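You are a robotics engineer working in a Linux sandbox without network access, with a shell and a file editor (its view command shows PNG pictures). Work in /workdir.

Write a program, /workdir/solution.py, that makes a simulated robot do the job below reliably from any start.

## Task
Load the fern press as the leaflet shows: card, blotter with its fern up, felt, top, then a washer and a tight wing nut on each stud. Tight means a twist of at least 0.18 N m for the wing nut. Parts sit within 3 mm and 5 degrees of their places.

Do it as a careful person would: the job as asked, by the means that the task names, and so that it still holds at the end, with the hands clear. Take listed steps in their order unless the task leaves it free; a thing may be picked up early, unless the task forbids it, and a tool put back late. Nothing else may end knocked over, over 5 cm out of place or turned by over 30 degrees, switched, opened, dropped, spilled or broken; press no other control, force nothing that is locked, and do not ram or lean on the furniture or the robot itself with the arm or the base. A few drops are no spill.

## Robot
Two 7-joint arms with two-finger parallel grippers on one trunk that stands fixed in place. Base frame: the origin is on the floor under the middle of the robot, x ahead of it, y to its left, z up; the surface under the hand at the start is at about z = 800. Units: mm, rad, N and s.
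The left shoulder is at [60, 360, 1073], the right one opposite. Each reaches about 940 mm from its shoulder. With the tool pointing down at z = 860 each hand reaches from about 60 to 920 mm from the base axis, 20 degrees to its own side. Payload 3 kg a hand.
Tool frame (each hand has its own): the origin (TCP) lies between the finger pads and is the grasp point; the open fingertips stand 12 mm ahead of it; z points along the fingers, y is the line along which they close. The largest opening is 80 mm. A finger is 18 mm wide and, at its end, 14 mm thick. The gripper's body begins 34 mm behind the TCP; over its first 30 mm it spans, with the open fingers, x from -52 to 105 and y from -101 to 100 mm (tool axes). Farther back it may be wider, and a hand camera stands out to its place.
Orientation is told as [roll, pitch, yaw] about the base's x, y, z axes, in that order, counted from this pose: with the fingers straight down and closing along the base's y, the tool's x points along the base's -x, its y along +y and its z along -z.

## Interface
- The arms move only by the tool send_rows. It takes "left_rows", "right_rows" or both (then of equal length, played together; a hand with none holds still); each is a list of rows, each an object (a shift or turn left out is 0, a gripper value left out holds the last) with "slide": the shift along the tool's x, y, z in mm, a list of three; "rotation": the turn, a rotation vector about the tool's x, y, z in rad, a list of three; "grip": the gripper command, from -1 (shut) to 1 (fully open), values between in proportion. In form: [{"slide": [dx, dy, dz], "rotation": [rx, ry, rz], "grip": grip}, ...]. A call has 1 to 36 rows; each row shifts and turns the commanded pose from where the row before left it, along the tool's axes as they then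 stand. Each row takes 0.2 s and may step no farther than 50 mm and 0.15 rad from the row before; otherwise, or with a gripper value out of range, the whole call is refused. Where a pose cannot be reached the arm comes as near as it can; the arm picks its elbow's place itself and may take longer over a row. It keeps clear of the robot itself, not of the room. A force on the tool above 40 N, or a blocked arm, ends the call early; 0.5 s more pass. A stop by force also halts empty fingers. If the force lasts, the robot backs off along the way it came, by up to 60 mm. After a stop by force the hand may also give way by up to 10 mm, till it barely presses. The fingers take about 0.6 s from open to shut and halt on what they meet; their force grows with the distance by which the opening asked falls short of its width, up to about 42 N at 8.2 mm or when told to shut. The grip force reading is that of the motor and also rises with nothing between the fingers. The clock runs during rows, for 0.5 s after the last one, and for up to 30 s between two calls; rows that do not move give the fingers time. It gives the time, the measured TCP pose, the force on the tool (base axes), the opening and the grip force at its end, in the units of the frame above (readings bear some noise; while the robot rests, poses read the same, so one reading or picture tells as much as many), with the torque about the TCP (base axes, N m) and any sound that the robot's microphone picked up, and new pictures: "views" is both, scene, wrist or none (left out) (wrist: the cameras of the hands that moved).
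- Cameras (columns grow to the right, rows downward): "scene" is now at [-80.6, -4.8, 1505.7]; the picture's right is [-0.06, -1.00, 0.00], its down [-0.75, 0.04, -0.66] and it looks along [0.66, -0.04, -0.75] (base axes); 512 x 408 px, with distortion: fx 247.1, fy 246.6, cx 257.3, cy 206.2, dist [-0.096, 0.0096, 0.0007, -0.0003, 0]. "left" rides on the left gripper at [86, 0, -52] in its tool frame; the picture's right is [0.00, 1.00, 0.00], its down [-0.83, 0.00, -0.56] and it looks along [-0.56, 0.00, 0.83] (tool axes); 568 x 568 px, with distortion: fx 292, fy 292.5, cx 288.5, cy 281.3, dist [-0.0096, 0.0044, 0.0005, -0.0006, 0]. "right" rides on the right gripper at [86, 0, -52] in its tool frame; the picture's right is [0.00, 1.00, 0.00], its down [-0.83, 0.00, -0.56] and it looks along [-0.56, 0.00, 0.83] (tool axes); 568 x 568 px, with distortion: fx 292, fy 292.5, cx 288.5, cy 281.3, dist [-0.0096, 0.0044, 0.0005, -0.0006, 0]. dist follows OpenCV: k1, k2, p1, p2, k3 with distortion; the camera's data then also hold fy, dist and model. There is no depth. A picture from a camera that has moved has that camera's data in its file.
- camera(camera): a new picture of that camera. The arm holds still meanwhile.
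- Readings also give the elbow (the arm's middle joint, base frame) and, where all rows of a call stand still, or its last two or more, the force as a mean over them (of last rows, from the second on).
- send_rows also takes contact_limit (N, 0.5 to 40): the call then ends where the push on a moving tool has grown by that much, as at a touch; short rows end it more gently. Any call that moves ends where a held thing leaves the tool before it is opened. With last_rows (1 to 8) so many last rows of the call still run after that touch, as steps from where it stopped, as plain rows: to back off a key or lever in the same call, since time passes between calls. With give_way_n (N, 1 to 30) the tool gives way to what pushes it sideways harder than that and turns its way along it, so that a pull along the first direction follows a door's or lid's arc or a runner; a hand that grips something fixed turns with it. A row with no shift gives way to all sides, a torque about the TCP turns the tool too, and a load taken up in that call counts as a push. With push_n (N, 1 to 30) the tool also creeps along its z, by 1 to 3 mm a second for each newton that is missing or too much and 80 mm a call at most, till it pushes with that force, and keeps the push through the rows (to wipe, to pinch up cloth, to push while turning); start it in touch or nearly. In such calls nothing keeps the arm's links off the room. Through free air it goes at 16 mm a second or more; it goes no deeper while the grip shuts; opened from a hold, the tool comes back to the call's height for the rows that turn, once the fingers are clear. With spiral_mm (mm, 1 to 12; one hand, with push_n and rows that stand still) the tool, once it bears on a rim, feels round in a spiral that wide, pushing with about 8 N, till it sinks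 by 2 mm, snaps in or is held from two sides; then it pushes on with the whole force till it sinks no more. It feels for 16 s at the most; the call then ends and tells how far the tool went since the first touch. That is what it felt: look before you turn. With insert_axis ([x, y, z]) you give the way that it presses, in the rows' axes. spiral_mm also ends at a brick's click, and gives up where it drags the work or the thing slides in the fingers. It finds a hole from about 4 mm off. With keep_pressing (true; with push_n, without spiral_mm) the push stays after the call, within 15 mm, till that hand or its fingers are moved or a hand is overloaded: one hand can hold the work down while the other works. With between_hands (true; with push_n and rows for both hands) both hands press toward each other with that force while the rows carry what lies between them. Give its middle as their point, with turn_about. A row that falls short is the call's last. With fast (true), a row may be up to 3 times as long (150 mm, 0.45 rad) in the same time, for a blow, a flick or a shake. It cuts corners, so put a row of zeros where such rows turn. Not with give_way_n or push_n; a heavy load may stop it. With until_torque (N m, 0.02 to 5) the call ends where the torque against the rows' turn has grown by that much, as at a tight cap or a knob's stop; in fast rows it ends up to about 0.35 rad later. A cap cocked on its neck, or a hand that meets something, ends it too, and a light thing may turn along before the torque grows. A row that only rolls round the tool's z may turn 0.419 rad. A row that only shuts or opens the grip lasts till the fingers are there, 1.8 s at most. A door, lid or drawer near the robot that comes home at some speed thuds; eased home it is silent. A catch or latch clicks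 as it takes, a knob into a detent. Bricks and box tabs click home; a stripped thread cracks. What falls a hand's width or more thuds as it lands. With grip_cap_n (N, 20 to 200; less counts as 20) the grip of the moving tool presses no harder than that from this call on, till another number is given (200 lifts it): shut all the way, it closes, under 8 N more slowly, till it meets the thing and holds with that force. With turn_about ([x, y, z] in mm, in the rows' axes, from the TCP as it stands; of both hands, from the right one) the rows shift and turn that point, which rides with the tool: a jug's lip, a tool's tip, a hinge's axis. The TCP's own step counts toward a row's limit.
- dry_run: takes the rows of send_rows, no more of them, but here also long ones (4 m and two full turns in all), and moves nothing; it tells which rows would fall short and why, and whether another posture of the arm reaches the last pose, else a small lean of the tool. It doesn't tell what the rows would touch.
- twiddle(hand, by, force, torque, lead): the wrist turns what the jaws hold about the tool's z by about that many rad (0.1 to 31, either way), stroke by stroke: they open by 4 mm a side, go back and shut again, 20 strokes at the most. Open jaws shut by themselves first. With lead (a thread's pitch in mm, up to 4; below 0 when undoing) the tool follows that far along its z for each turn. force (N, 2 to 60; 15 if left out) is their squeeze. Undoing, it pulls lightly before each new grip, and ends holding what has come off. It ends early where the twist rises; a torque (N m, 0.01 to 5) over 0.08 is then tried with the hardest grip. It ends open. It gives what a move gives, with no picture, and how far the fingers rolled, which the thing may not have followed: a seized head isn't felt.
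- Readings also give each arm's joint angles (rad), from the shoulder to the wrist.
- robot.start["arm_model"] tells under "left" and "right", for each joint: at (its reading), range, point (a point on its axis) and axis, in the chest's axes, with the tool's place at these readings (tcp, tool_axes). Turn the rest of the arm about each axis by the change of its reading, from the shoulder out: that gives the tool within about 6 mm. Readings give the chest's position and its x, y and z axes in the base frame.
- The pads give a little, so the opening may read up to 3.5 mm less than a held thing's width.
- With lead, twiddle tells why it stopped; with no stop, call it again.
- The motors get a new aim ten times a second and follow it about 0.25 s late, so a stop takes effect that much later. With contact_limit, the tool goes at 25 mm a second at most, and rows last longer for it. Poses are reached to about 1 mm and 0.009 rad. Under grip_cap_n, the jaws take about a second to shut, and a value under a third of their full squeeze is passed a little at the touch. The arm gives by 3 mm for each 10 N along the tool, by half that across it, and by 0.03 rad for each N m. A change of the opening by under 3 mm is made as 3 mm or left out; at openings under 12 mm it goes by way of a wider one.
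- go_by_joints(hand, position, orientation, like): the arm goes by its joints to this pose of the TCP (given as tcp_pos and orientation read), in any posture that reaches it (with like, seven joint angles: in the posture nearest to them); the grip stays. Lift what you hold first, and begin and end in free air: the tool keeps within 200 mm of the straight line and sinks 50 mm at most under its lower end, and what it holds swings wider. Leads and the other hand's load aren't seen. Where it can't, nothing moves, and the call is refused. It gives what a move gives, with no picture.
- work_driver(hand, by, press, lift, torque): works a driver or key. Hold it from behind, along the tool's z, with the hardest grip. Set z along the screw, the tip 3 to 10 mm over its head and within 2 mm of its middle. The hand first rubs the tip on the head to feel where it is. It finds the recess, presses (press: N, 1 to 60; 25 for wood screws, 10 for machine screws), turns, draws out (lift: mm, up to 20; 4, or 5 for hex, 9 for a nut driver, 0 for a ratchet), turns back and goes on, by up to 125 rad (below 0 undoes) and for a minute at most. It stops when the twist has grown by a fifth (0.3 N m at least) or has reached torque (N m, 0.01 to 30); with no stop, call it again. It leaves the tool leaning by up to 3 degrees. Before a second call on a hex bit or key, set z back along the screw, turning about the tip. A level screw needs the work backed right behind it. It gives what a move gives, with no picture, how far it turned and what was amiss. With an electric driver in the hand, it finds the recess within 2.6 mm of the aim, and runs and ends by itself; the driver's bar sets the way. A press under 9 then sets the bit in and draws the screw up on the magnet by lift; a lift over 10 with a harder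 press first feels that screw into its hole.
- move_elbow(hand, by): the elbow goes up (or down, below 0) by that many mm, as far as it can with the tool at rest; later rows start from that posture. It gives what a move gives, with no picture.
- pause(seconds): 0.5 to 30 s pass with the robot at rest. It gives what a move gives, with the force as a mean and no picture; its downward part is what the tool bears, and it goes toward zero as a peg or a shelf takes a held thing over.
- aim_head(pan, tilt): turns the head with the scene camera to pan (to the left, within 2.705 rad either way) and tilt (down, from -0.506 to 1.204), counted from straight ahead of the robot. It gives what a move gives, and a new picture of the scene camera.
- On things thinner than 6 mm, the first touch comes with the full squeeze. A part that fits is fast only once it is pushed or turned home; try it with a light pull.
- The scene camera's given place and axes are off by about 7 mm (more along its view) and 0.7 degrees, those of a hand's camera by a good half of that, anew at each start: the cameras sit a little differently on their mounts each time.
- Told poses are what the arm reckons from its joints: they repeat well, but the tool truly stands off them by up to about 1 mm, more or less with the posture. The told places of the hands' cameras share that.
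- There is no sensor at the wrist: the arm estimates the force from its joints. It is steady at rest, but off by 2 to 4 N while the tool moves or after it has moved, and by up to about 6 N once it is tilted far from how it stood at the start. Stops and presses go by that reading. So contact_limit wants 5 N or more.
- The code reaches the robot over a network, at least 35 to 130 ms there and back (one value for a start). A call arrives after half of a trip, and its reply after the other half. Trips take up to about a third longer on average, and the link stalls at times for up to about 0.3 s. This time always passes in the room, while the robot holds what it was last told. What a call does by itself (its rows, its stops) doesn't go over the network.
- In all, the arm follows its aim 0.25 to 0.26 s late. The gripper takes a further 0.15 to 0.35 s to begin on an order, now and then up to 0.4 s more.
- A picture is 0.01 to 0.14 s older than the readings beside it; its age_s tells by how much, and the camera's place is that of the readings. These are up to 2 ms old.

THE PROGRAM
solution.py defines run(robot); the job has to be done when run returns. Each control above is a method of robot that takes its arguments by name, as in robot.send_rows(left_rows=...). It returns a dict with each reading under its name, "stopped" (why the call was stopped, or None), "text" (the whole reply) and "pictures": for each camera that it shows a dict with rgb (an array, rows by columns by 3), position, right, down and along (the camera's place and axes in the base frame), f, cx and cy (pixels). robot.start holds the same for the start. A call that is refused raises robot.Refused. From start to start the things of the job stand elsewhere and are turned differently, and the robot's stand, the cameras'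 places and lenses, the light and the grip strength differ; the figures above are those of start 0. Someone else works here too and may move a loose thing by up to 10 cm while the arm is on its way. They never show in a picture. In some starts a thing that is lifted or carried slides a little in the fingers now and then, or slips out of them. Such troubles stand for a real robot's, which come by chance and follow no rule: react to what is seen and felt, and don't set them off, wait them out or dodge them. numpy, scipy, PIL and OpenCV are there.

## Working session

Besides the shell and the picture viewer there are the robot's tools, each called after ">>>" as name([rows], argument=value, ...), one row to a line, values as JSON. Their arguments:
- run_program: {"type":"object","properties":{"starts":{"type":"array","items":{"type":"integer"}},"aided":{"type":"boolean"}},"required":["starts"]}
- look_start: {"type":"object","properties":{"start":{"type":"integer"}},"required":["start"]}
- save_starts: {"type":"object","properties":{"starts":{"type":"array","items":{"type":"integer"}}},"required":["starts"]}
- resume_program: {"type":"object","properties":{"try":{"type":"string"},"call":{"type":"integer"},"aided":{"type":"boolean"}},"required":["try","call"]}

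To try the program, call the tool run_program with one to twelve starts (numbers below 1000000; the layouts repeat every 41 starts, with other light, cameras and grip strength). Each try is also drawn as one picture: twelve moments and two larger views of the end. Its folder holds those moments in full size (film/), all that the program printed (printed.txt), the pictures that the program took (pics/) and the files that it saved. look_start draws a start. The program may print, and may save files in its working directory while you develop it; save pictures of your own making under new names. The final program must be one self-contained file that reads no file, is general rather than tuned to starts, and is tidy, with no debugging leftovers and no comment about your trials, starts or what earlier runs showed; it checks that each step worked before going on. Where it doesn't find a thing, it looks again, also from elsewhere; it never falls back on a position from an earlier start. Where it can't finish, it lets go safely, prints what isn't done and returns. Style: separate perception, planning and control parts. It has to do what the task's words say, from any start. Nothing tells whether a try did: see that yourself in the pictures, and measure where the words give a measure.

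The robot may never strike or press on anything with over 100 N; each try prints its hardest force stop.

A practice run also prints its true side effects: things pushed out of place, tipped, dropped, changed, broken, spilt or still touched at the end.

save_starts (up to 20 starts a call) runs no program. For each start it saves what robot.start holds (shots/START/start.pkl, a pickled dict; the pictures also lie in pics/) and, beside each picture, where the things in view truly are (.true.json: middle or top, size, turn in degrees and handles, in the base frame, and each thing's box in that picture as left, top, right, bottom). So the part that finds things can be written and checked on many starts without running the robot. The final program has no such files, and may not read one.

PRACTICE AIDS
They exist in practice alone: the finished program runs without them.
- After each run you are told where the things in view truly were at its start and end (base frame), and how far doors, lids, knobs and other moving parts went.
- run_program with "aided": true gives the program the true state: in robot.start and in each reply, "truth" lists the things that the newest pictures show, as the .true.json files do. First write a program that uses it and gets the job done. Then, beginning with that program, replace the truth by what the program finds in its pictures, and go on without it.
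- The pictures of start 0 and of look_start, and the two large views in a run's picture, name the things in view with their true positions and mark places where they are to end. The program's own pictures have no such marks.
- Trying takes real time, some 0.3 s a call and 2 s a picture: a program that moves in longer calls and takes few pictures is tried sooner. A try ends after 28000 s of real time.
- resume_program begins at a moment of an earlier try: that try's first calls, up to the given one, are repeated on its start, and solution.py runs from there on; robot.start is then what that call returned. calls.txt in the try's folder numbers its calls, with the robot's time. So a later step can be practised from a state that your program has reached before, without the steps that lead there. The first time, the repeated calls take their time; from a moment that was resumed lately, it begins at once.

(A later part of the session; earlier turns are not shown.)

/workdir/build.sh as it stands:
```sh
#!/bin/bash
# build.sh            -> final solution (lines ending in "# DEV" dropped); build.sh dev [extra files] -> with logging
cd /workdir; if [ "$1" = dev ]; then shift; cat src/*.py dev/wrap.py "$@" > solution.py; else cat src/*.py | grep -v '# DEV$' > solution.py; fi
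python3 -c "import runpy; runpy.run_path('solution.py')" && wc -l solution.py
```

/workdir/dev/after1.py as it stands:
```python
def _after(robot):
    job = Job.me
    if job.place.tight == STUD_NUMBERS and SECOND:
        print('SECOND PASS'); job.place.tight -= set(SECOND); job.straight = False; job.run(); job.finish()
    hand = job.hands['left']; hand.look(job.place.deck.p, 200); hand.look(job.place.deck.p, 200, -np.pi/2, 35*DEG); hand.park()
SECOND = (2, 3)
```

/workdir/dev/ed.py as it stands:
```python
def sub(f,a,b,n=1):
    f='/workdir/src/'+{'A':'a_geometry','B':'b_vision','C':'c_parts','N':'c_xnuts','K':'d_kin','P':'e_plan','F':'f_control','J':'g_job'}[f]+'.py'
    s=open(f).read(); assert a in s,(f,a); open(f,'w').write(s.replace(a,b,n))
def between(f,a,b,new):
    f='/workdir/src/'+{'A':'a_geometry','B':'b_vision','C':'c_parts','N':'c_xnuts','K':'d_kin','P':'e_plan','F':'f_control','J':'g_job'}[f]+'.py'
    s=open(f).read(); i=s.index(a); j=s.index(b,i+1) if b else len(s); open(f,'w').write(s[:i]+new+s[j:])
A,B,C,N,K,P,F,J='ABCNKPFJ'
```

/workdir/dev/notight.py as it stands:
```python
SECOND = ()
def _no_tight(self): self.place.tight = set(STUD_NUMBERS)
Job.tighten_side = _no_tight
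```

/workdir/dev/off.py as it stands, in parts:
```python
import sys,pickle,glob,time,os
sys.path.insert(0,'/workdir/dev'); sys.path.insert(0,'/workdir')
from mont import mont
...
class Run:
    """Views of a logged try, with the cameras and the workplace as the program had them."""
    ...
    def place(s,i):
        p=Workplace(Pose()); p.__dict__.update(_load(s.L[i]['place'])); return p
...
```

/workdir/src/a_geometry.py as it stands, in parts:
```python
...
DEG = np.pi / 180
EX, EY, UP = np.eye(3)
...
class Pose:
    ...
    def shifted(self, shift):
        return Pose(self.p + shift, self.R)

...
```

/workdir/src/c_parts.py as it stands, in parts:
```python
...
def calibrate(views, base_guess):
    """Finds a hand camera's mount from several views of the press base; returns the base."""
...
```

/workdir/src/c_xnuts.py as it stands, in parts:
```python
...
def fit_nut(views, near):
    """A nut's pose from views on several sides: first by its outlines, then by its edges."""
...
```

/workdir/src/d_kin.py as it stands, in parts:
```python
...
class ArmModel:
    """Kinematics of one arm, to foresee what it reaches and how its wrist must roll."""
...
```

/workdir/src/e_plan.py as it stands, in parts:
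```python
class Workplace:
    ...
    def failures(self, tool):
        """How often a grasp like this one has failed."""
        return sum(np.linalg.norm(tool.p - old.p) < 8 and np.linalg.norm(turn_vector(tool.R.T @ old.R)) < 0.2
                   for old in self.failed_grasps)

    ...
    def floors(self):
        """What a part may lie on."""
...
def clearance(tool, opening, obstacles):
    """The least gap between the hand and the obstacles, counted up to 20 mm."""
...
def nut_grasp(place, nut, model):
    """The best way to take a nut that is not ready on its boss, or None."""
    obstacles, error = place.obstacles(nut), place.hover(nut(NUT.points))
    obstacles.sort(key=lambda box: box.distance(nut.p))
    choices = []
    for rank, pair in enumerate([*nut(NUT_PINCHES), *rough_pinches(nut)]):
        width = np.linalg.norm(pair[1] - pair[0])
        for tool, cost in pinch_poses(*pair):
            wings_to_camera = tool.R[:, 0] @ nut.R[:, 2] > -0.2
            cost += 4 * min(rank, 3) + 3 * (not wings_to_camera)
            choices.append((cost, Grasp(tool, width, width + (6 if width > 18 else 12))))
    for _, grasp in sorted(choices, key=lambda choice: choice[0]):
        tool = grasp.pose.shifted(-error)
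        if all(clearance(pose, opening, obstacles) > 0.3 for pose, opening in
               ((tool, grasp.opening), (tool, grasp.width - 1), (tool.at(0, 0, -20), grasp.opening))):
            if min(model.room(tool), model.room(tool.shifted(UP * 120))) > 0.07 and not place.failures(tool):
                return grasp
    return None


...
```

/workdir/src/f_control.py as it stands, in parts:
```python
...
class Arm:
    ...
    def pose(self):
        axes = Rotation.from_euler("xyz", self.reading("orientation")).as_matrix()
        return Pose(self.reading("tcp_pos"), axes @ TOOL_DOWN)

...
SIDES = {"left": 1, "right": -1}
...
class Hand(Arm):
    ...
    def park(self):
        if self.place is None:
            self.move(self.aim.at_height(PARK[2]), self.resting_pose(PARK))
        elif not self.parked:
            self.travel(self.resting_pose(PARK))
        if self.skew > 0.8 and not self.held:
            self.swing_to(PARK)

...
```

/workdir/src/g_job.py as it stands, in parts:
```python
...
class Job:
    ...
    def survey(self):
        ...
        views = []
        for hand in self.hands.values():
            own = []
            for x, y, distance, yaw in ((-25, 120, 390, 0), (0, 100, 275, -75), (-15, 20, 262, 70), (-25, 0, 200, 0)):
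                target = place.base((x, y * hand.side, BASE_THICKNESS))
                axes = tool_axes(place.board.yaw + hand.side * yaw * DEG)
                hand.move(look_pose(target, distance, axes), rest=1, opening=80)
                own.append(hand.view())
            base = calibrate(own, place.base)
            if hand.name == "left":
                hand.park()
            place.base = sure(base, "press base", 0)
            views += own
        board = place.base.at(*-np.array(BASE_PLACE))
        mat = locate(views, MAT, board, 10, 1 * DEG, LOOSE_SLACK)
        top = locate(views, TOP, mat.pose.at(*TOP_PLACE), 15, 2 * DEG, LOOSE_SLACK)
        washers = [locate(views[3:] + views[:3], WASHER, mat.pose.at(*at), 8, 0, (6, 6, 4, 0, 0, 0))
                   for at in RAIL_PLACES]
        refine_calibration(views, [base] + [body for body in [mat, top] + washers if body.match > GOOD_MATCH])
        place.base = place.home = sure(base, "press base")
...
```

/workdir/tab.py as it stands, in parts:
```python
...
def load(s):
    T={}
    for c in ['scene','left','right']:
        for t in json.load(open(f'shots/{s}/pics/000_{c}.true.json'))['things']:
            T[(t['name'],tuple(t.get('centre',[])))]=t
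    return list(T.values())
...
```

```bash
cd /workdir && python3 - <<'EOF'
import sys; sys.path.insert(0,'/workdir/dev')
from ed import *
if 'grasp.on_floor = ' not in open('/workdir/src/e_plan.py').read():
  sub(J,'''            base = calibrate(own, place.base)
            if hand.name == "left":
                hand.park()
''','''            hand.park()
            base = calibrate(own, place.base)
''')
  sub(P,'''and not place.failures(tool):
                return grasp
''','''and not place.failures(tool):
                grasp.on_floor = clearance(tool.shifted(-UP), grasp.opening, place.floors()) < 0
                return grasp
''')
EOF
cat > dev/n9.py <<'EOF'
from off import *
S=pickle.load(open(glob.glob('/workdir/shots/*/start.pkl')[0],'rb')); M={h:ArmModel(S,h) for h in SIDES}
for n,i in (('032_start1003',94),('032_start1003',124),('032_start1008',98),('032_start1009',123),('032_start1007',132),('032_start1000',181),('032_start1001',85),('032_start1009',85),('032_start1000',143),('032_start1006',91)):
    r=Run(n); vs=[r[i-1],r[i-2],r[i-3]]; pl=r.place(i); nut=fit_nut(vs,r[i].tool((0,0,32))).pose
    g=nut_grasp(pl,nut,M[r.L[i]['cam']]); print(n,i,f'tilt {nut.tilt/DEG:.0f} roll {np.arcsin(nut.R[2,0])/DEG:.0f}',g and (g.on_floor,round(g.width),round(180-g.pose.tilt/DEG)))
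EOF
python3 dev/n9.py; ./build.sh dev dev/after1.py dev/notight.py; rm -rf bak/src_034; cp -r src bak/src_034
```

```text
032_start1003 94 tilt 89 roll -17 (np.False_, 34, 0)
032_start1003 124 tilt 91 roll -18 (np.True_, 34, 0)
032_start1008 98 tilt 90 roll 17 (np.False_, 33, 0)
032_start1009 123 tilt 90 roll 17 (np.True_, 34, 0)
032_start1007 132 tilt 90 roll 18 (np.True_, 34, 0)
032_start1000 181 tilt 89 roll 18 (np.True_, 34, 0)
032_start1001 85 tilt 90 roll -0 (np.False_, 34, 0)
032_start1009 85 tilt 90 roll 0 (np.False_, 34, 0)
032_start1000 143 tilt 118 roll 1 (np.True_, 34, 0)
032_start1006 91 tilt 87 roll -20 (np.False_, 29, 0)
2367 solution.py
```

```bash
cd /workdir && sed -i 's/clearance(tool.shifted(-UP), grasp.opening, place.floors()) < 0/clearance(tool.shifted(-UP * 1.35), grasp.opening, place.floors()) < 0/' src/e_plan.py && python3 dev/n9.py | cut -c5- && ./build.sh dev dev/after1.py dev/notight.py; rm -rf bak/src_034; cp -r src bak/src_034
```

```text
start1003 94 tilt 89 roll -17 (np.True_, 34, 0)
start1003 124 tilt 91 roll -18 (np.True_, 34, 0)
start1008 98 tilt 90 roll 17 (np.False_, 33, 0)
start1009 123 tilt 90 roll 17 (np.True_, 34, 0)
start1007 132 tilt 90 roll 18 (np.True_, 34, 0)
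start1000 181 tilt 89 roll 18 (np.True_, 34, 0)
start1001 85 tilt 90 roll -0 (np.False_, 34, 0)
start1009 85 tilt 90 roll 0 (np.False_, 34, 0)
start1000 143 tilt 118 roll 1 (np.True_, 34, 0)
start1006 91 tilt 87 roll -20 (np.False_, 29, 0)
2367 solution.py
```

>>> run_program(starts=[1037,1038,1039,1040,1044,1049,1051,1052,1053,1054,1071,1103])

```text
start 1037: the program ran to its end; ended at 900 s after 587 calls; force stops 0; side effects: none; picture: runs/034_start1037/film.png
truly, at the start (base frame, mm): brown backing card middle [695.0, -215.0, 879.0], turned -90.0 degrees; fern blotter middle [585.0, -215.0, 879.0], turned -90.0 degrees; blue felt pad middle [640.0, -215.0, 879.0], turned -90.0 degrees; press top middle [630.0, 215.0, 839.0], turned -90.0 degrees; washer middle [480.0, 75.0, 818.0], turned -90.0 degrees; washer middle [480.0, 25.0, 818.0], turned -90.0 degrees; washer middle [480.0, -25.0, 818.0], turned -90.0 degrees; washer middle [480.0, -75.0, 818.0], turned -90.0 degrees; wing nut middle [435.0, 95.0, 816.0], turned 112.0 degrees; wing nut middle [422.0, 30.0, 810.0], turned -128.0 degrees; wing nut middle [435.0, -237.0, 816.0], turned 68.0 degrees; fern press board middle [580.0, 0.0, 814.0], turned -90.0 degrees; press base middle [625.0, 0.0, 838.0], turned -90.0 degrees; fern press leaflet middle [846.0, 204.0, 933.0], turned -89.0 degrees
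truly, at the end (base frame, mm): brown backing card middle [625.0, 0.0, 828.0], turned -90.0 degrees; fern blotter middle [626.0, 0.0, 832.0], turned -90.0 degrees; blue felt pad middle [626.0, 0.0, 837.0], turned -90.0 degrees; press top middle [626.0, 1.0, 856.0], turned -90.0 degrees; washer middle [685.0, 61.0, 853.0], turned -22.0 degrees; washer middle [564.0, 60.0, 853.0], turned -90.0 degrees; washer middle [565.0, -60.0, 853.0], turned 90.0 degrees; washer middle [685.0, -59.0, 853.0], turned 21.0 degrees; wing nut middle [564.0, 60.0, 868.0], turned -91.0 degrees; wing nut middle [684.0, 61.0, 868.0], turned -90.0 degrees; wing nut middle [565.0, -60.0, 868.0], turned -83.0 degrees; wing nut middle [685.0, -59.0, 868.0], turned 90.0 degrees; tube tray middle [460.0, -800.0, 815.0], turned 90.0 degrees; unstapled canvas middle [520.0, 800.0, 810.0], turned 90.0 degrees
truly, parts that move: top plan chest drawer slides from 0 (shut) to 613 (open) mm: 0 at the start, 0 to 0 on the way, 0 at the end

start 1038: the program ran to its end; ended at 808 s after 511 calls; force stops 0; side effects: none; picture: runs/034_start1038/film.png
truly, at the start (base frame, mm): brown backing card middle [695.0, -265.0, 879.0], turned -90.0 degrees; fern blotter middle [585.0, -265.0, 879.0], turned -90.0 degrees; blue felt pad middle [640.0, -265.0, 879.0], turned -90.0 degrees; press top middle [630.0, 165.0, 839.0], turned -90.0 degrees; washer middle [480.0, 25.0, 818.0], turned -90.0 degrees; washer middle [480.0, -25.0, 818.0], turned -90.0 degrees; washer middle [480.0, -75.0, 818.0], turned -90.0 degrees; washer middle [480.0, -125.0, 818.0], turned -90.0 degrees; wing nut middle [563.0, 53.0, 816.0], turned 163.0 degrees; wing nut middle [440.0, -31.0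, 816.0], turned -34.0 degrees; wing nut middle [445.0, -303.0, 816.0], turned -44.0 degrees; wing nut middle [529.0, -278.0, 816.0], turned -158.0 degrees; fern press board middle [580.0, -50.0, 814.0], turned -90.0 degrees; press base middle [625.0, -50.0, 838.0], turned -90.0 degrees; fern press leaflet middle [886.0, 144.0, 933.0], turned -88.0 degrees
truly, at the end (base frame, mm): brown backing card middle [625.0, -50.0, 828.0], turned -90.0 degrees; fern blotter middle [625.0, -50.0, 832.0], turned -91.0 degrees; blue felt pad middle [625.0, -50.0, 837.0], turned -91.0 degrees; press top middle [625.0, -50.0, 856.0], turned -90.0 degrees; washer middle [685.0, 10.0, 853.0], turned -21.0 degrees; washer middle [565.0, 11.0, 853.0], turned -90.0 degrees; washer middle [564.0, -110.0, 853.0], turned 90.0 degrees; washer middle [683.0, -110.0, 853.0], turned 15.0 degrees; wing nut middle [685.0, 10.0, 868.0], turned 91.0 degrees; wing nut middle [565.0, 11.0, 868.0], turned 91.0 degrees; wing nut middle [564.0, -109.0, 868.0], turned 90.0 degrees; wing nut middle [684.0, -110.0, 868.0], turned 90.0 degrees; unstapled canvas middle [520.0, 750.0, 810.0], turned 90.0 degrees; tube tray middle [460.0, -850.0, 815.0], turned 90.0 degrees
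truly, parts that move: top plan chest drawer slides from 0 (shut) to 613 (open) mm: 0 at the start, 0 to 0 on the way, 0 at the end

start 1039: the program ran to its end; ended at 911 s after 592 calls; force stops 0; side effects: none; picture: runs/034_start1039/film.png
truly, at the start (base frame, mm): brown backing card middle [645.0, -165.0, 879.0], turned -90.0 degrees; fern blotter middle [535.0, -165.0, 879.0], turned -90.0 degrees; blue felt pad middle [590.0, -165.0, 879.0], turned -90.0 degrees; press top middle [580.0, 265.0, 839.0], turned -90.0 degrees; washer middle [430.0, 125.0, 818.0], turned -90.0 degrees; washer middle [430.0, 75.0, 818.0], turned -90.0 degrees; washer middle [430.0, 25.0, 818.0], turned -90.0 degrees; washer middle [430.0, -25.0, 818.0], turned -90.0 degrees; wing nut middle [440.0, 163.0, 816.0], turned 149.0 degrees; wing nut middle [368.0, -24.0, 806.0], turned -113.0 degrees; wing nut middle [478.0, -118.0, 816.0], turned -60.0 degrees; wing nut middle [381.0, -136.0, 816.0], turned 172.0 degrees; press base middle [575.0, 50.0, 838.0], turned -90.0 degrees; fern press board middle [530.0, 50.0, 814.0], turned -90.0 degrees; fern press leaflet middle [826.0, 255.0, 933.0], turned -89.0 degrees; rinsing jar middle [670.0, -570.0, 850.0], turned 90.0 degrees
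truly, at the end (base frame, mm): brown backing card middle [576.0, 49.0, 828.0], turned -90.0 degrees; fern blotter middle [576.0, 50.0, 832.0], turned -91.0 degrees; blue felt pad middle [577.0, 49.0, 837.0], turned -90.0 degrees; press top middle [576.0, 50.0, 856.0], turned -90.0 degrees; washer middle [636.0, 109.0, 853.0], turned -23.0 degrees; washer middle [516.0, 111.0, 853.0], turned -91.0 degrees; washer middle [515.0, -10.0, 853.0], turned 90.0 degrees; washer middle [636.0, -11.0, 853.0], turned 23.0 degrees; wing nut middle [635.0, -11.0, 868.0], turned -91.0 degrees; wing nut middle [516.0, 110.0, 868.0], turned 90.0 degrees; wing nut middle [515.0, -10.0, 868.0], turned 88.0 degrees; wing nut middle [636.0, 109.0, 868.0], turned 90.0 degrees; tube tray middle [410.0, -750.0, 815.0], turned 90.0 degrees; unstapled canvas middle [470.0, 850.0, 810.0], turned 90.0 degrees
truly, parts that move: top plan chest drawer slides from 0 (shut) to 613 (open) mm: 0 at the start, 0 to 0 on the way, 0 at the end

start 1040: the program ran to its end; ended at 929 s after 616 calls; force stops 1, the hardest at 40 N; side effects: none; picture: runs/034_start1040/film.png
truly, at the start (base frame, mm): brown backing card middle [695.0, -215.0, 879.0], turned -90.0 degrees; fern blotter middle [585.0, -215.0, 879.0], turned -90.0 degrees; blue felt pad middle [640.0, -215.0, 879.0], turned -90.0 degrees; press top middle [630.0, 215.0, 839.0], turned -90.0 degrees; washer middle [480.0, 75.0, 818.0], turned -90.0 degrees; washer middle [480.0, 25.0, 818.0], turned -90.0 degrees; washer middle [480.0, -25.0, 818.0], turned -90.0 degrees; washer middle [480.0, -75.0, 818.0], turned -90.0 degrees; wing nut middle [480.0, 260.0, 818.0], turned -120.0 degrees; wing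 nut middle [443.0, -31.0, 816.0], turned -64.0 degrees; wing nut middle [736.0, -169.0, 807.0], turned -69.0 degrees; fern press board middle [580.0, 0.0, 814.0], turned -90.0 degrees; press base middle [625.0, 0.0, 838.0], turned -90.0 degrees; fern press leaflet middle [861.0, 200.0, 933.0], turned -90.0 degrees
truly, at the end (base frame, mm): brown backing card middle [624.0, 0.0, 828.0], turned -90.0 degrees; fern blotter middle [625.0, 1.0, 832.0], turned -90.0 degrees; blue felt pad middle [624.0, 0.0, 837.0], turned -90.0 degrees; press top middle [624.0, 0.0, 856.0], turned -90.0 degrees; washer middle [683.0, 60.0, 853.0], turned -20.0 degrees; washer middle [564.0, 60.0, 853.0], turned -90.0 degrees; washer middle [564.0, -60.0, 853.0], turned 97.0 degrees; washer middle [684.0, -59.0, 853.0], turned 16.0 degrees; wing nut middle [683.0, 60.0, 868.0], turned 90.0 degrees; wing nut middle [684.0, -60.0, 868.0], turned 91.0 degrees; wing nut middle [564.0, -60.0, 868.0], turned 89.0 degrees; wing nut middle [563.0, 60.0, 868.0], turned -89.0 degrees; tube tray middle [460.0, -800.0, 815.0], turned 90.0 degrees; unstapled canvas middle [520.0, 800.0, 810.0], turned 90.0 degrees
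truly, parts that move: top plan chest drawer slides from 0 (shut) to 613 (open) mm: 0 at the start, 0 to 0 on the way, 0 at the end

start 1044: the program ran to its end; ended at 817 s after 541 calls; force stops 0; side effects: none; picture: runs/034_start1044/film.png
truly, at the start (base frame, mm): brown backing card middle [695.0, -265.0, 879.0], turned -90.0 degrees; fern blotter middle [585.0, -265.0, 879.0], turned -90.0 degrees; blue felt pad middle [640.0, -265.0, 879.0], turned -90.0 degrees; press top middle [630.0, 165.0, 839.0], turned -90.0 degrees; washer middle [480.0, 25.0, 818.0], turned -90.0 degrees; washer middle [480.0, -25.0, 818.0], turned -90.0 degrees; washer middle [480.0, -75.0, 818.0], turned -90.0 degrees; washer middle [480.0, -125.0, 818.0], turned -90.0 degrees; wing nut middle [480.0, 210.0, 818.0], turned -120.0 degrees; wing nut middle [480.0, 120.0, 818.0], turned -100.0 degrees; wing nut middle [663.0, -180.0, 816.0], turned -95.0 degrees; wing nut middle [524.0, -248.0, 816.0], turned 174.0 degrees; fern press leaflet middle [917.0, 144.0, 933.0], turned -87.0 degrees; press base middle [625.0, -50.0, 838.0], turned -90.0 degrees; fern press board middle [580.0, -50.0, 814.0], turned -90.0 degrees
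truly, at the end (base frame, mm): brown backing card middle [625.0, -50.0, 828.0], turned -90.0 degrees; fern blotter middle [626.0, -51.0, 832.0], turned -90.0 degrees; blue felt pad middle [626.0, -50.0, 837.0], turned -90.0 degrees; press top middle [625.0, -51.0, 856.0], turned -90.0 degrees; washer middle [685.0, 10.0, 853.0], turned -20.0 degrees; washer middle [564.0, 8.0, 853.0], turned -89.0 degrees; washer middle [686.0, -110.0, 853.0], turned 21.0 degrees; wing nut middle [564.0, 9.0, 868.0], turned 90.0 degrees; wing nut middle [684.0, 10.0, 868.0], turned 91.0 degrees; wing nut middle [685.0, -110.0, 868.0], turned 90.0 degrees; wing nut middle [565.0, -111.0, 868.0], turned 90.0 degrees; unstapled canvas middle [520.0, 750.0, 810.0], turned 90.0 degrees; tube tray middle [460.0, -850.0, 815.0], turned 90.0 degrees
truly, parts that move: top plan chest drawer slides from 0 (shut) to 613 (open) mm: 0 at the start, 0 to 0 on the way, 0 at the end

start 1049: the program ran to its end; ended at 861 s after 533 calls; force stops 0; side effects: none; picture: runs/034_start1049/film.png
truly, at the start (base frame, mm): brown backing card middle [695.0, -215.0, 879.0], turned -90.0 degrees; fern blotter middle [585.0, -215.0, 879.0], turned -90.0 degrees; blue felt pad middle [640.0, -215.0, 879.0], turned -90.0 degrees; press top middle [630.0, 215.0, 839.0], turned -90.0 degrees; washer middle [480.0, 75.0, 818.0], turned -90.0 degrees; washer middle [480.0, 25.0, 818.0], turned -90.0 degrees; washer middle [480.0, -25.0, 818.0], turned -90.0 degrees; washer middle [480.0, -75.0, 818.0], turned -90.0 degrees; wing nut middle [467.0, 122.0, 816.0], turned 7.0 degrees; wing nut middle [520.0, 79.0, 816.0], turned 71.0 degrees; wing nut middle [433.0,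 -174.0, 816.0], turned -122.0 degrees; wing nut middle [430.0, -254.0, 816.0], turned -142.0 degrees; press base middle [625.0, 0.0, 838.0], turned -90.0 degrees; fern press board middle [580.0, 0.0, 814.0], turned -90.0 degrees
truly, at the end (base frame, mm): brown backing card middle [624.0, 2.0, 828.0], turned -89.0 degrees; fern blotter middle [625.0, 2.0, 832.0], turned -90.0 degrees; blue felt pad middle [625.0, 2.0, 837.0], turned -89.0 degrees; press top middle [624.0, 2.0, 856.0], turned -90.0 degrees; washer middle [684.0, 62.0, 853.0], turned -91.0 degrees; washer middle [564.0, 62.0, 853.0], turned -90.0 degrees; washer middle [685.0, -58.0, 853.0], turned 25.0 degrees; wing nut middle [564.0, 61.0, 868.0], turned 90.0 degrees; wing nut middle [684.0, 61.0, 868.0], turned 89.0 degrees; wing nut middle [684.0, -59.0, 868.0], turned 89.0 degrees; wing nut middle [564.0, -59.0, 868.0], turned 91.0 degrees; tube tray middle [460.0, -800.0, 815.0], turned 90.0 degrees; unstapled canvas middle [520.0, 800.0, 810.0], turned 90.0 degrees
truly, parts that move: top plan chest drawer slides from 0 (shut) to 613 (open) mm: 0 at the start, 0 to 0 on the way, 0 at the end

start 1051: the program ran to its end; ended at 1253 s after 799 calls; force stops 0; side effects: none; picture: runs/034_start1051/film.png
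truly, at the start (base frame, mm): brown backing card middle [745.0, -215.0, 879.0], turned -90.0 degrees; fern blotter middle [635.0, -215.0, 879.0], turned -90.0 degrees; blue felt pad middle [690.0, -215.0, 879.0], turned -90.0 degrees; press top middle [680.0, 215.0, 839.0], turned -90.0 degrees; washer middle [530.0, 75.0, 818.0], turned -90.0 degrees; washer middle [530.0, 25.0, 818.0], turned -90.0 degrees; washer middle [530.0, -25.0, 818.0], turned -90.0 degrees; washer middle [530.0, -75.0, 818.0], turned -90.0 degrees; wing nut middle [543.0, 119.0, 816.0], turned 143.0 degrees; wing nut middle [474.0, 103.0, 808.0], turned 37.0 degrees; wing nut middle [498.0, -221.0, 816.0], turned -94.0 degrees; wing nut middle [473.0, -174.0, 808.0], turned 162.0 degrees; press base middle [675.0, 0.0, 838.0], turned -90.0 degrees; fern press board middle [630.0, 0.0, 814.0], turned -90.0 degrees
truly, at the end (base frame, mm): brown backing card middle [675.0, 0.0, 828.0], turned -90.0 degrees; fern blotter middle [675.0, 1.0, 832.0], turned -90.0 degrees; blue felt pad middle [675.0, 0.0, 837.0], turned -90.0 degrees; press top middle [675.0, 0.0, 856.0], turned -90.0 degrees; washer middle [735.0, 61.0, 853.0], turned -15.0 degrees; washer middle [615.0, 60.0, 853.0], turned -90.0 degrees; washer middle [615.0, -60.0, 853.0], turned 89.0 degrees; washer middle [735.0, -59.0, 853.0], turned 20.0 degrees; wing nut middle [614.0, 61.0, 868.0], turned 90.0 degrees; wing nut middle [734.0, 61.0, 868.0], turned 91.0 degrees; wing nut middle [615.0, -59.0, 868.0], turned 91.0 degrees; wing nut middle [735.0, -59.0, 868.0], turned 91.0 degrees; tube tray middle [510.0, -800.0, 815.0], turned 90.0 degrees; unstapled canvas middle [570.0, 800.0, 810.0], turned 90.0 degrees
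truly, parts that move: top plan chest drawer slides from 0 (shut) to 613 (open) mm: 0 at the start, 0 to 0 on the way, 0 at the end

start 1052: the program ran to its end; ended at 781 s after 515 calls; force stops 0; side effects: none; picture: runs/034_start1052/film.png
truly, at the start (base frame, mm): brown backing card middle [645.0, -265.0, 879.0], turned -90.0 degrees; fern blotter middle [535.0, -265.0, 879.0], turned -90.0 degrees; blue felt pad middle [590.0, -265.0, 879.0], turned -90.0 degrees; press top middle [580.0, 165.0, 839.0], turned -90.0 degrees; wing nut middle [456.0, 56.0, 816.0], turned 1.0 degrees; wing nut middle [430.0, 120.0, 818.0], turned -100.0 degrees; wing nut middle [461.0, -203.0, 816.0], turned -98.0 degrees; wing nut middle [498.0, -234.0, 816.0], turned 58.0 degrees; fern press leaflet middle [816.0, 153.0, 933.0], turned -93.0 degrees; press base middle [575.0, -50.0, 838.0], turned -90.0 degrees; fern press board middle [530.0, -50.0, 814.0], turned -90.0 degrees
truly, at the end (base frame, mm): brown backing card middle [575.0, -49.0, 828.0], turned -90.0 degrees; fern blotter middle [576.0, -50.0, 832.0], turned -91.0 degrees; blue felt pad middle [575.0, -50.0, 837.0], turned -90.0 degrees; press top middle [575.0, -49.0, 856.0], turned -90.0 degrees; washer middle [635.0, 10.0, 853.0], turned -16.0 degrees; washer middle [515.0, 10.0, 853.0], turned -90.0 degrees; washer middle [515.0, -109.0, 853.0], turned 90.0 degrees; washer middle [635.0, -109.0, 853.0], turned 16.0 degrees; wing nut middle [635.0, 11.0, 868.0], turned 90.0 degrees; wing nut middle [515.0, 10.0, 868.0], turned 90.0 degrees; wing nut middle [635.0, -109.0, 868.0], turned 90.0 degrees; wing nut middle [515.0, -110.0, 868.0], turned 90.0 degrees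; unstapled canvas middle [470.0, 750.0, 810.0], turned 90.0 degrees; tube tray middle [410.0, -850.0, 815.0], turned 90.0 degrees; staple gun lever middle [675.0, 778.0, 937.0], turned to -0.0 degrees (shut 0.0, open 22.0); rinsing jar middle [670.0, -670.0, 850.0], turned 90.0 degrees
truly, parts that move: staple gun lever turns from 0 (shut) to 22 (open) degrees: -0 at the start, -0 to -0 on the way, -0 at the end; top plan chest drawer slides from 0 (shut) to 613 (open) mm: 0 at the start, 0 to 0 on the way, 0 at the end

start 1053: the program ran to its end; ended at 883 s after 563 calls; force stops 0; side effects: none; picture: runs/034_start1053/film.png
truly, at the start (base frame, mm): brown backing card middle [595.0, -315.0, 879.0], turned -90.0 degrees; fern blotter middle [485.0, -315.0, 879.0], turned -90.0 degrees; blue felt pad middle [540.0, -315.0, 879.0], turned -90.0 degrees; press top middle [530.0, 115.0, 839.0], turned -90.0 degrees; washer middle [380.0, -25.0, 818.0], turned -90.0 degrees; washer middle [380.0, -75.0, 818.0], turned -90.0 degrees; washer middle [380.0, -125.0, 818.0], turned -90.0 degrees; washer middle [380.0, -175.0, 818.0], turned -90.0 degrees; wing nut middle [354.0, 42.0, 816.0], turned 172.0 degrees; wing nut middle [343.0, 2.0, 816.0], turned -71.0 degrees; wing nut middle [341.0, -256.0, 816.0], turned 57.0 degrees; wing nut middle [391.0, -284.0, 816.0], turned -142.0 degrees; fern press leaflet middle [759.0, 96.0, 933.0], turned -89.0 degrees; press base middle [525.0, -100.0, 838.0], turned -90.0 degrees; fern press board middle [480.0, -100.0, 814.0], turned -90.0 degrees; hair dryer switch middle [868.0, 462.0, 851.0], turned to -12.0 degrees (shut -12.0, open 12.0)
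truly, at the end (base frame, mm): brown backing card middle [525.0, -100.0, 828.0], turned -90.0 degrees; fern blotter middle [526.0, -101.0, 832.0], turned -90.0 degrees; blue felt pad middle [525.0, -100.0, 837.0], turned -90.0 degrees; press top middle [525.0, -100.0, 856.0], turned -90.0 degrees; washer middle [585.0, -40.0, 853.0], turned -20.0 degrees; washer middle [465.0, -40.0, 853.0], turned -90.0 degrees; washer middle [465.0, -160.0, 853.0], turned 89.0 degrees; wing nut middle [465.0, -41.0, 868.0], turned 89.0 degrees; wing nut middle [585.0, -41.0, 868.0], turned 91.0 degrees; wing nut middle [465.0, -161.0, 868.0], turned 90.0 degrees; wing nut middle [585.0, -161.0, 868.0], turned 90.0 degrees; unstapled canvas middle [420.0, 700.0, 810.0], turned 90.0 degrees; staple gun lever middle [625.0, 727.0, 937.0], turned to -0.0 degrees (shut 0.0, open 22.0); tube tray middle [360.0, -900.0, 815.0], turned 90.0 degrees; rinsing jar middle [620.0, -720.0, 850.0], turned 90.0 degrees; staple gun middle [640.0, 730.0, 852.0], turned -170.0 degrees
truly, parts that move: hair dryer switch turns from -12 (shut) to 12 (open) degrees: -12 at the start, -12 to -12 on the way, -12 at the end; staple gun lever turns from 0 (shut) to 22 (open) degrees: -0 at the start, -0 to -0 on the way, -0 at the end

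start 1054: the program ran to its end; ended at 903 s after 593 calls; force stops 0; side effects: none; picture: runs/034_start1054/film.png
truly, at the start (base frame, mm): brown backing card middle [695.0, -165.0, 879.0], turned -90.0 degrees; fern blotter middle [585.0, -165.0, 879.0], turned -90.0 degrees; blue felt pad middle [640.0, -165.0, 879.0], turned -90.0 degrees; press top middle [630.0, 265.0, 839.0], turned -90.0 degrees; washer middle [480.0, 125.0, 818.0], turned -90.0 degrees; washer middle [480.0, 75.0, 818.0], turned -90.0 degrees; washer middle [480.0, 25.0, 818.0], turned -90.0 degrees; washer middle [480.0, -25.0, 818.0], turned -90.0 degrees; wing nut middle [467.0, 161.0, 816.0], turned 157.0 degrees; wing nut middle [480.0, 220.0, 818.0], turned -100.0 degrees; wing nut middle [533.0, -198.0, 816.0], turned 88.0 degrees; wing nut middle [492.0, -112.0, 816.0], turned 148.0 degrees; press base middle [625.0, 50.0, 838.0], turned -90.0 degrees; fern press board middle [580.0, 50.0, 814.0], turned -90.0 degrees; fern press leaflet middle [857.0, 252.0, 933.0], turned -90.0 degrees
truly, at the end (base frame, mm): brown backing card middle [625.0, 50.0, 828.0], turned -90.0 degrees; fern blotter middle [625.0, 50.0, 832.0], turned -90.0 degrees; blue felt pad middle [624.0, 50.0, 837.0], turned -90.0 degrees; press top middle [624.0, 51.0, 856.0], turned -90.0 degrees; washer middle [684.0, 111.0, 853.0], turned -16.0 degrees; washer middle [564.0, 111.0, 853.0], turned -88.0 degrees; washer middle [563.0, -10.0, 853.0], turned 89.0 degrees; washer middle [683.0, -10.0, 853.0], turned 16.0 degrees; wing nut middle [684.0, 111.0, 868.0], turned 88.0 degrees; wing nut middle [564.0, 111.0, 868.0], turned 90.0 degrees; wing nut middle [564.0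, -9.0, 868.0], turned 91.0 degrees; wing nut middle [684.0, -9.0, 868.0], turned 87.0 degrees; tube tray middle [460.0, -750.0, 815.0], turned 90.0 degrees; unstapled canvas middle [520.0, 850.0, 810.0], turned 90.0 degrees
truly, parts that move: top plan chest drawer slides from 0 (shut) to 613 (open) mm: 0 at the start, 0 to 0 on the way, 0 at the end

start 1071: the program ran to its end; ended at 943 s after 614 calls; force stops 0; side effects: none; picture: runs/034_start1071/film.png
truly, at the start (base frame, mm): brown backing card middle [595.0, -215.0, 879.0], turned -90.0 degrees; fern blotter middle [485.0, -215.0, 879.0], turned -90.0 degrees; blue felt pad middle [540.0, -215.0, 879.0], turned -90.0 degrees; press top middle [530.0, 215.0, 839.0], turned -90.0 degrees; washer middle [380.0, 75.0, 818.0], turned -90.0 degrees; washer middle [380.0, 25.0, 818.0], turned -90.0 degrees; wing nut middle [420.0, 125.0, 816.0], turned 173.0 degrees; wing nut middle [350.0, 118.0, 816.0], turned -68.0 degrees; wing nut middle [377.0, -142.0, 816.0], turned -95.0 degrees; wing nut middle [440.0, -161.0, 816.0], turned 39.0 degrees; fern press leaflet middle [803.0, 193.0, 933.0], turned -88.0 degrees; press base middle [525.0, 0.0, 838.0], turned -90.0 degrees; fern press board middle [480.0, 0.0, 814.0], turned -90.0 degrees; paint dish middle [900.0, -200.0, 811.0], turned 90.0 degrees; dish of linseed oil middle [890.0, -80.0, 811.0], turned 90.0 degrees; paint dish middle [910.0, -295.0, 811.0], turned 90.0 degrees
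truly, at the end (base frame, mm): brown backing card middle [525.0, 0.0, 828.0], turned -90.0 degrees; fern blotter middle [525.0, 0.0, 832.0], turned -91.0 degrees; blue felt pad middle [525.0, 0.0, 837.0], turned -91.0 degrees; press top middle [525.0, 0.0, 856.0], turned -90.0 degrees; washer middle [585.0, 60.0, 853.0], turned -17.0 degrees; washer middle [465.0, 60.0, 853.0], turned -91.0 degrees; washer middle [464.0, -60.0, 853.0], turned 90.0 degrees; washer middle [584.0, -61.0, 853.0], turned 15.0 degrees; wing nut middle [585.0, 59.0, 868.0], turned 89.0 degrees; wing nut middle [465.0, 61.0, 868.0], turned 91.0 degrees; wing nut middle [464.0, -59.0, 868.0], turned 90.0 degrees; wing nut middle [584.0, -61.0, 868.0], turned 89.0 degrees; tube tray middle [360.0, -800.0, 815.0], turned 90.0 degrees; unstapled canvas middle [420.0, 800.0, 810.0], turned 90.0 degrees; staple gun lever middle [625.0, 828.0, 937.0], turned to -0.0 degrees (shut 0.0, open 22.0); rinsing jar middle [620.0, -620.0, 850.0], turned 90.0 degrees
truly, parts that move: staple gun lever turns from 0 (shut) to 22 (open) degrees: -0 at the start, -0 to -0 on the way, -0 at the end; top plan chest drawer slides from 0 (shut) to 613 (open) mm: 0 at the start, 0 to 0 on the way, 0 at the end

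start 1103: the program ran to its end; ended at 1090 s after 712 calls; force stops 0; side effects: none; picture: runs/034_start1103/film.png
truly, at the start (base frame, mm): brown backing card middle [545.0, -365.0, 879.0], turned -90.0 degrees; fern blotter middle [435.0, -365.0, 879.0], turned -90.0 degrees; blue felt pad middle [490.0, -365.0, 879.0], turned -90.0 degrees; press top middle [480.0, 65.0, 839.0], turned -90.0 degrees; washer middle [330.0, -75.0, 818.0], turned -90.0 degrees; washer middle [330.0, -125.0, 818.0], turned -90.0 degrees; washer middle [330.0, -175.0, 818.0], turned -90.0 degrees; washer middle [330.0, -225.0, 818.0], turned -90.0 degrees; wing nut middle [318.0, -27.0, 816.0], turned 116.0 degrees; wing nut middle [272.0, -202.0, 807.0], turned 100.0 degrees; wing nut middle [301.0, -298.0, 816.0], turned -60.0 degrees; wing nut middle [400.0, -336.0, 816.0], turned -122.0 degrees; fern press leaflet middle [730.0, 40.0, 933.0], turned -90.0 degrees; press base middle [475.0, -150.0, 838.0], turned -90.0 degrees; fern press board middle [430.0, -150.0, 814.0], turned -90.0 degrees
truly, at the end (base frame, mm): brown backing card middle [475.0, -150.0, 828.0], turned -90.0 degrees; fern blotter middle [476.0, -150.0, 832.0], turned -90.0 degrees; blue felt pad middle [474.0, -150.0, 837.0], turned -90.0 degrees; press top middle [475.0, -150.0, 856.0], turned -90.0 degrees; washer middle [535.0, -210.0, 853.0], turned 157.0 degrees; washer middle [415.0, -210.0, 853.0], turned -90.0 degrees; washer middle [415.0, -90.0, 853.0], turned -91.0 degrees; washer middle [535.0, -90.0, 853.0], turned 25.0 degrees; wing nut middle [414.0, -209.0, 868.0], turned 112.0 degrees; wing nut middle [535.0, -90.0, 868.0], turned 90.0 degrees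; wing nut middle [415.0, -89.0, 868.0], turned 89.0 degrees; wing nut middle [534.0, -210.0, 868.0], turned 89.0 degrees; staple gun lever middle [575.0, 678.0, 937.0], turned to -0.0 degrees (shut 0.0, open 22.0); unstapled canvas middle [370.0, 650.0, 810.0], turned 90.0 degrees; staple gun middle [590.0, 680.0, 852.0], turned -170.0 degrees; rinsing jar middle [570.0, -770.0, 850.0], turned 90.0 degrees
truly, parts that move: staple gun lever turns from 0 (shut) to 22 (open) degrees: -0 at the start, -0 to -0 on the way, -0 at the end; top plan chest drawer slides from 0 (shut) to 613 (open) mm: 0 at the start, 0 to 0 on the way, 0 at the end
```

```bash
cd /workdir && ls && ls runs | tail -30 && grep -E "Setback|!!" runs/034_*/out.txt | cut -c1-220 | head -60
```

```text
bak
build.sh
dev
lg.sh
pics
runs
shots
solution.py
src
start0
tab.py
032_start1006
032_start1007
032_start1008
032_start1009
032_start1021
032_start1027
033_start1025
033_start1026
033_start1029
033_start1030
033_start1032
033_start1033
033_start1034
033_start1035
033_start1036
033_start1045
033_start1062
033_start1063
034_start1037
034_start1038
034_start1039
034_start1040
034_start1044
034_start1049
034_start1051
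034_start1052
034_start1053
034_start1054
034_start1071
034_start1103
runs/034_start1037/out.txt:464s r860 #317    !! turn_nut<pick_nut ['stopped in row 3 (left hand): the held thing left the tool; the commanded pose is now the measured one']
runs/034_start1037/out.txt:464s r860 #317 Setback while trying to put all nuts on: stopped in row 3 (left hand): the held thing left the tool; the commanded pose is now the measured one
runs/034_start1037/out.txt:500s r910 #341    !! turn_nut<pick_nut ['stopped in row 3 (left hand): the held thing left the tool; the commanded pose is now the measured one']
runs/034_start1037/out.txt:500s r910 #341 Setback while trying to put all nuts on: stopped in row 3 (left hand): the held thing left the tool; the commanded pose is now the measured one
runs/034_start1039/out.txt:531s r907 #357    !! probe<set_down ['stopped in row 9 (left hand): the held thing left the tool; the commanded pose is now the measured one']
runs/034_start1039/out.txt:759s r1401 #501    !! probe<set_down ['stopped in row 10 (right hand): the held thing left the tool; the commanded pose is now the measured one']
runs/034_start1040/out.txt:542s r982 #364    !! pick<turn_nut ['stopped in row 1 (right hand): the force on the tool passed its limit at 40 N (the readings are from after the stop); the commanded pose is now the me']
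runs/034_start1040/out.txt:544s r986 #366 Setback while trying to put all nuts on: the fingers missed
runs/034_start1049/out.txt:126s r239 #66 Setback while trying to lay the blotter: the held blotter is not where it was looked for
runs/034_start1051/out.txt:661s r1163 #435 Setback while trying to put all nuts on: the nut does not stand up
runs/034_start1051/out.txt:976s r1737 #631 Setback while trying to put all nuts on: the nut does not stand up
runs/034_start1054/out.txt:594s r1071 #393    !! set_down<turn_nut ['heard: thud', 'stopped in row 13 (right hand): the held thing left the tool; the commanded pose is now the measured one']
runs/034_start1054/out.txt:594s r1071 #393 Setback while trying to put all nuts on: stopped in row 13 (right hand): the held thing left the tool; the commanded pose is now the measured one
runs/034_start1054/out.txt:686s r1280 #455 Setback while trying to put all nuts on: the part tipped in the fingers
runs/034_start1071/out.txt:549s r1001 #367 Setback while trying to put all nuts on: the fingers missed
runs/034_start1071/out.txt:559s r1019 #375 Setback while trying to put all nuts on: the nut is not where it was looked for
runs/034_start1103/out.txt:578s r1054 #386 Setback while trying to put all nuts on: the fingers missed
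runs/034_start1103/out.txt:588s r1075 #394 Setback while trying to put all nuts on: the nut is not where it was looked for
runs/034_start1103/out.txt:642s r1181 #428    !! probe<set_down ['stopped in row 10 (left hand): the held thing left the tool; the commanded pose is now the measured one']
runs/034_start1103/out.txt:763s r1461 #510    !! set_down<turn_nut ['stopped in row 12 (left hand): the held thing left the tool; the commanded pose is now the measured one']
runs/034_start1103/out.txt:763s r1461 #510 Setback while trying to put all nuts on: stopped in row 12 (left hand): the held thing left the tool; the commanded pose is now the measured one
runs/034_start1103/out.txt:862s r1615 #577    !! set_down<turn_nut ['heard: thud', 'stopped in row 7 (left hand): the held thing left the tool; the commanded pose is now the measured one']
runs/034_start1103/out.txt:862s r1615 #577 Setback while trying to put all nuts on: stopped in row 7 (left hand): the held thing left the tool; the commanded pose is now the measured one
```

```bash
cd /workdir && cat build.sh && ./build.sh && wc solution.py && awk 'length>120' solution.py | head; diff -rq src bak/src_034
```

```text
#!/bin/bash
# build.sh            -> final solution (lines ending in "# DEV" dropped); build.sh dev [extra files] -> with logging
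cd /workdir; if [ "$1" = dev ]; then shift; cat src/*.py dev/wrap.py "$@" > solution.py; else cat src/*.py | grep -v '# DEV$' > solution.py; fi
python3 -c "import runpy; runpy.run_path('solution.py')" && wc -l solution.py
2289 solution.py
  2289  12788 109120 solution.py
```

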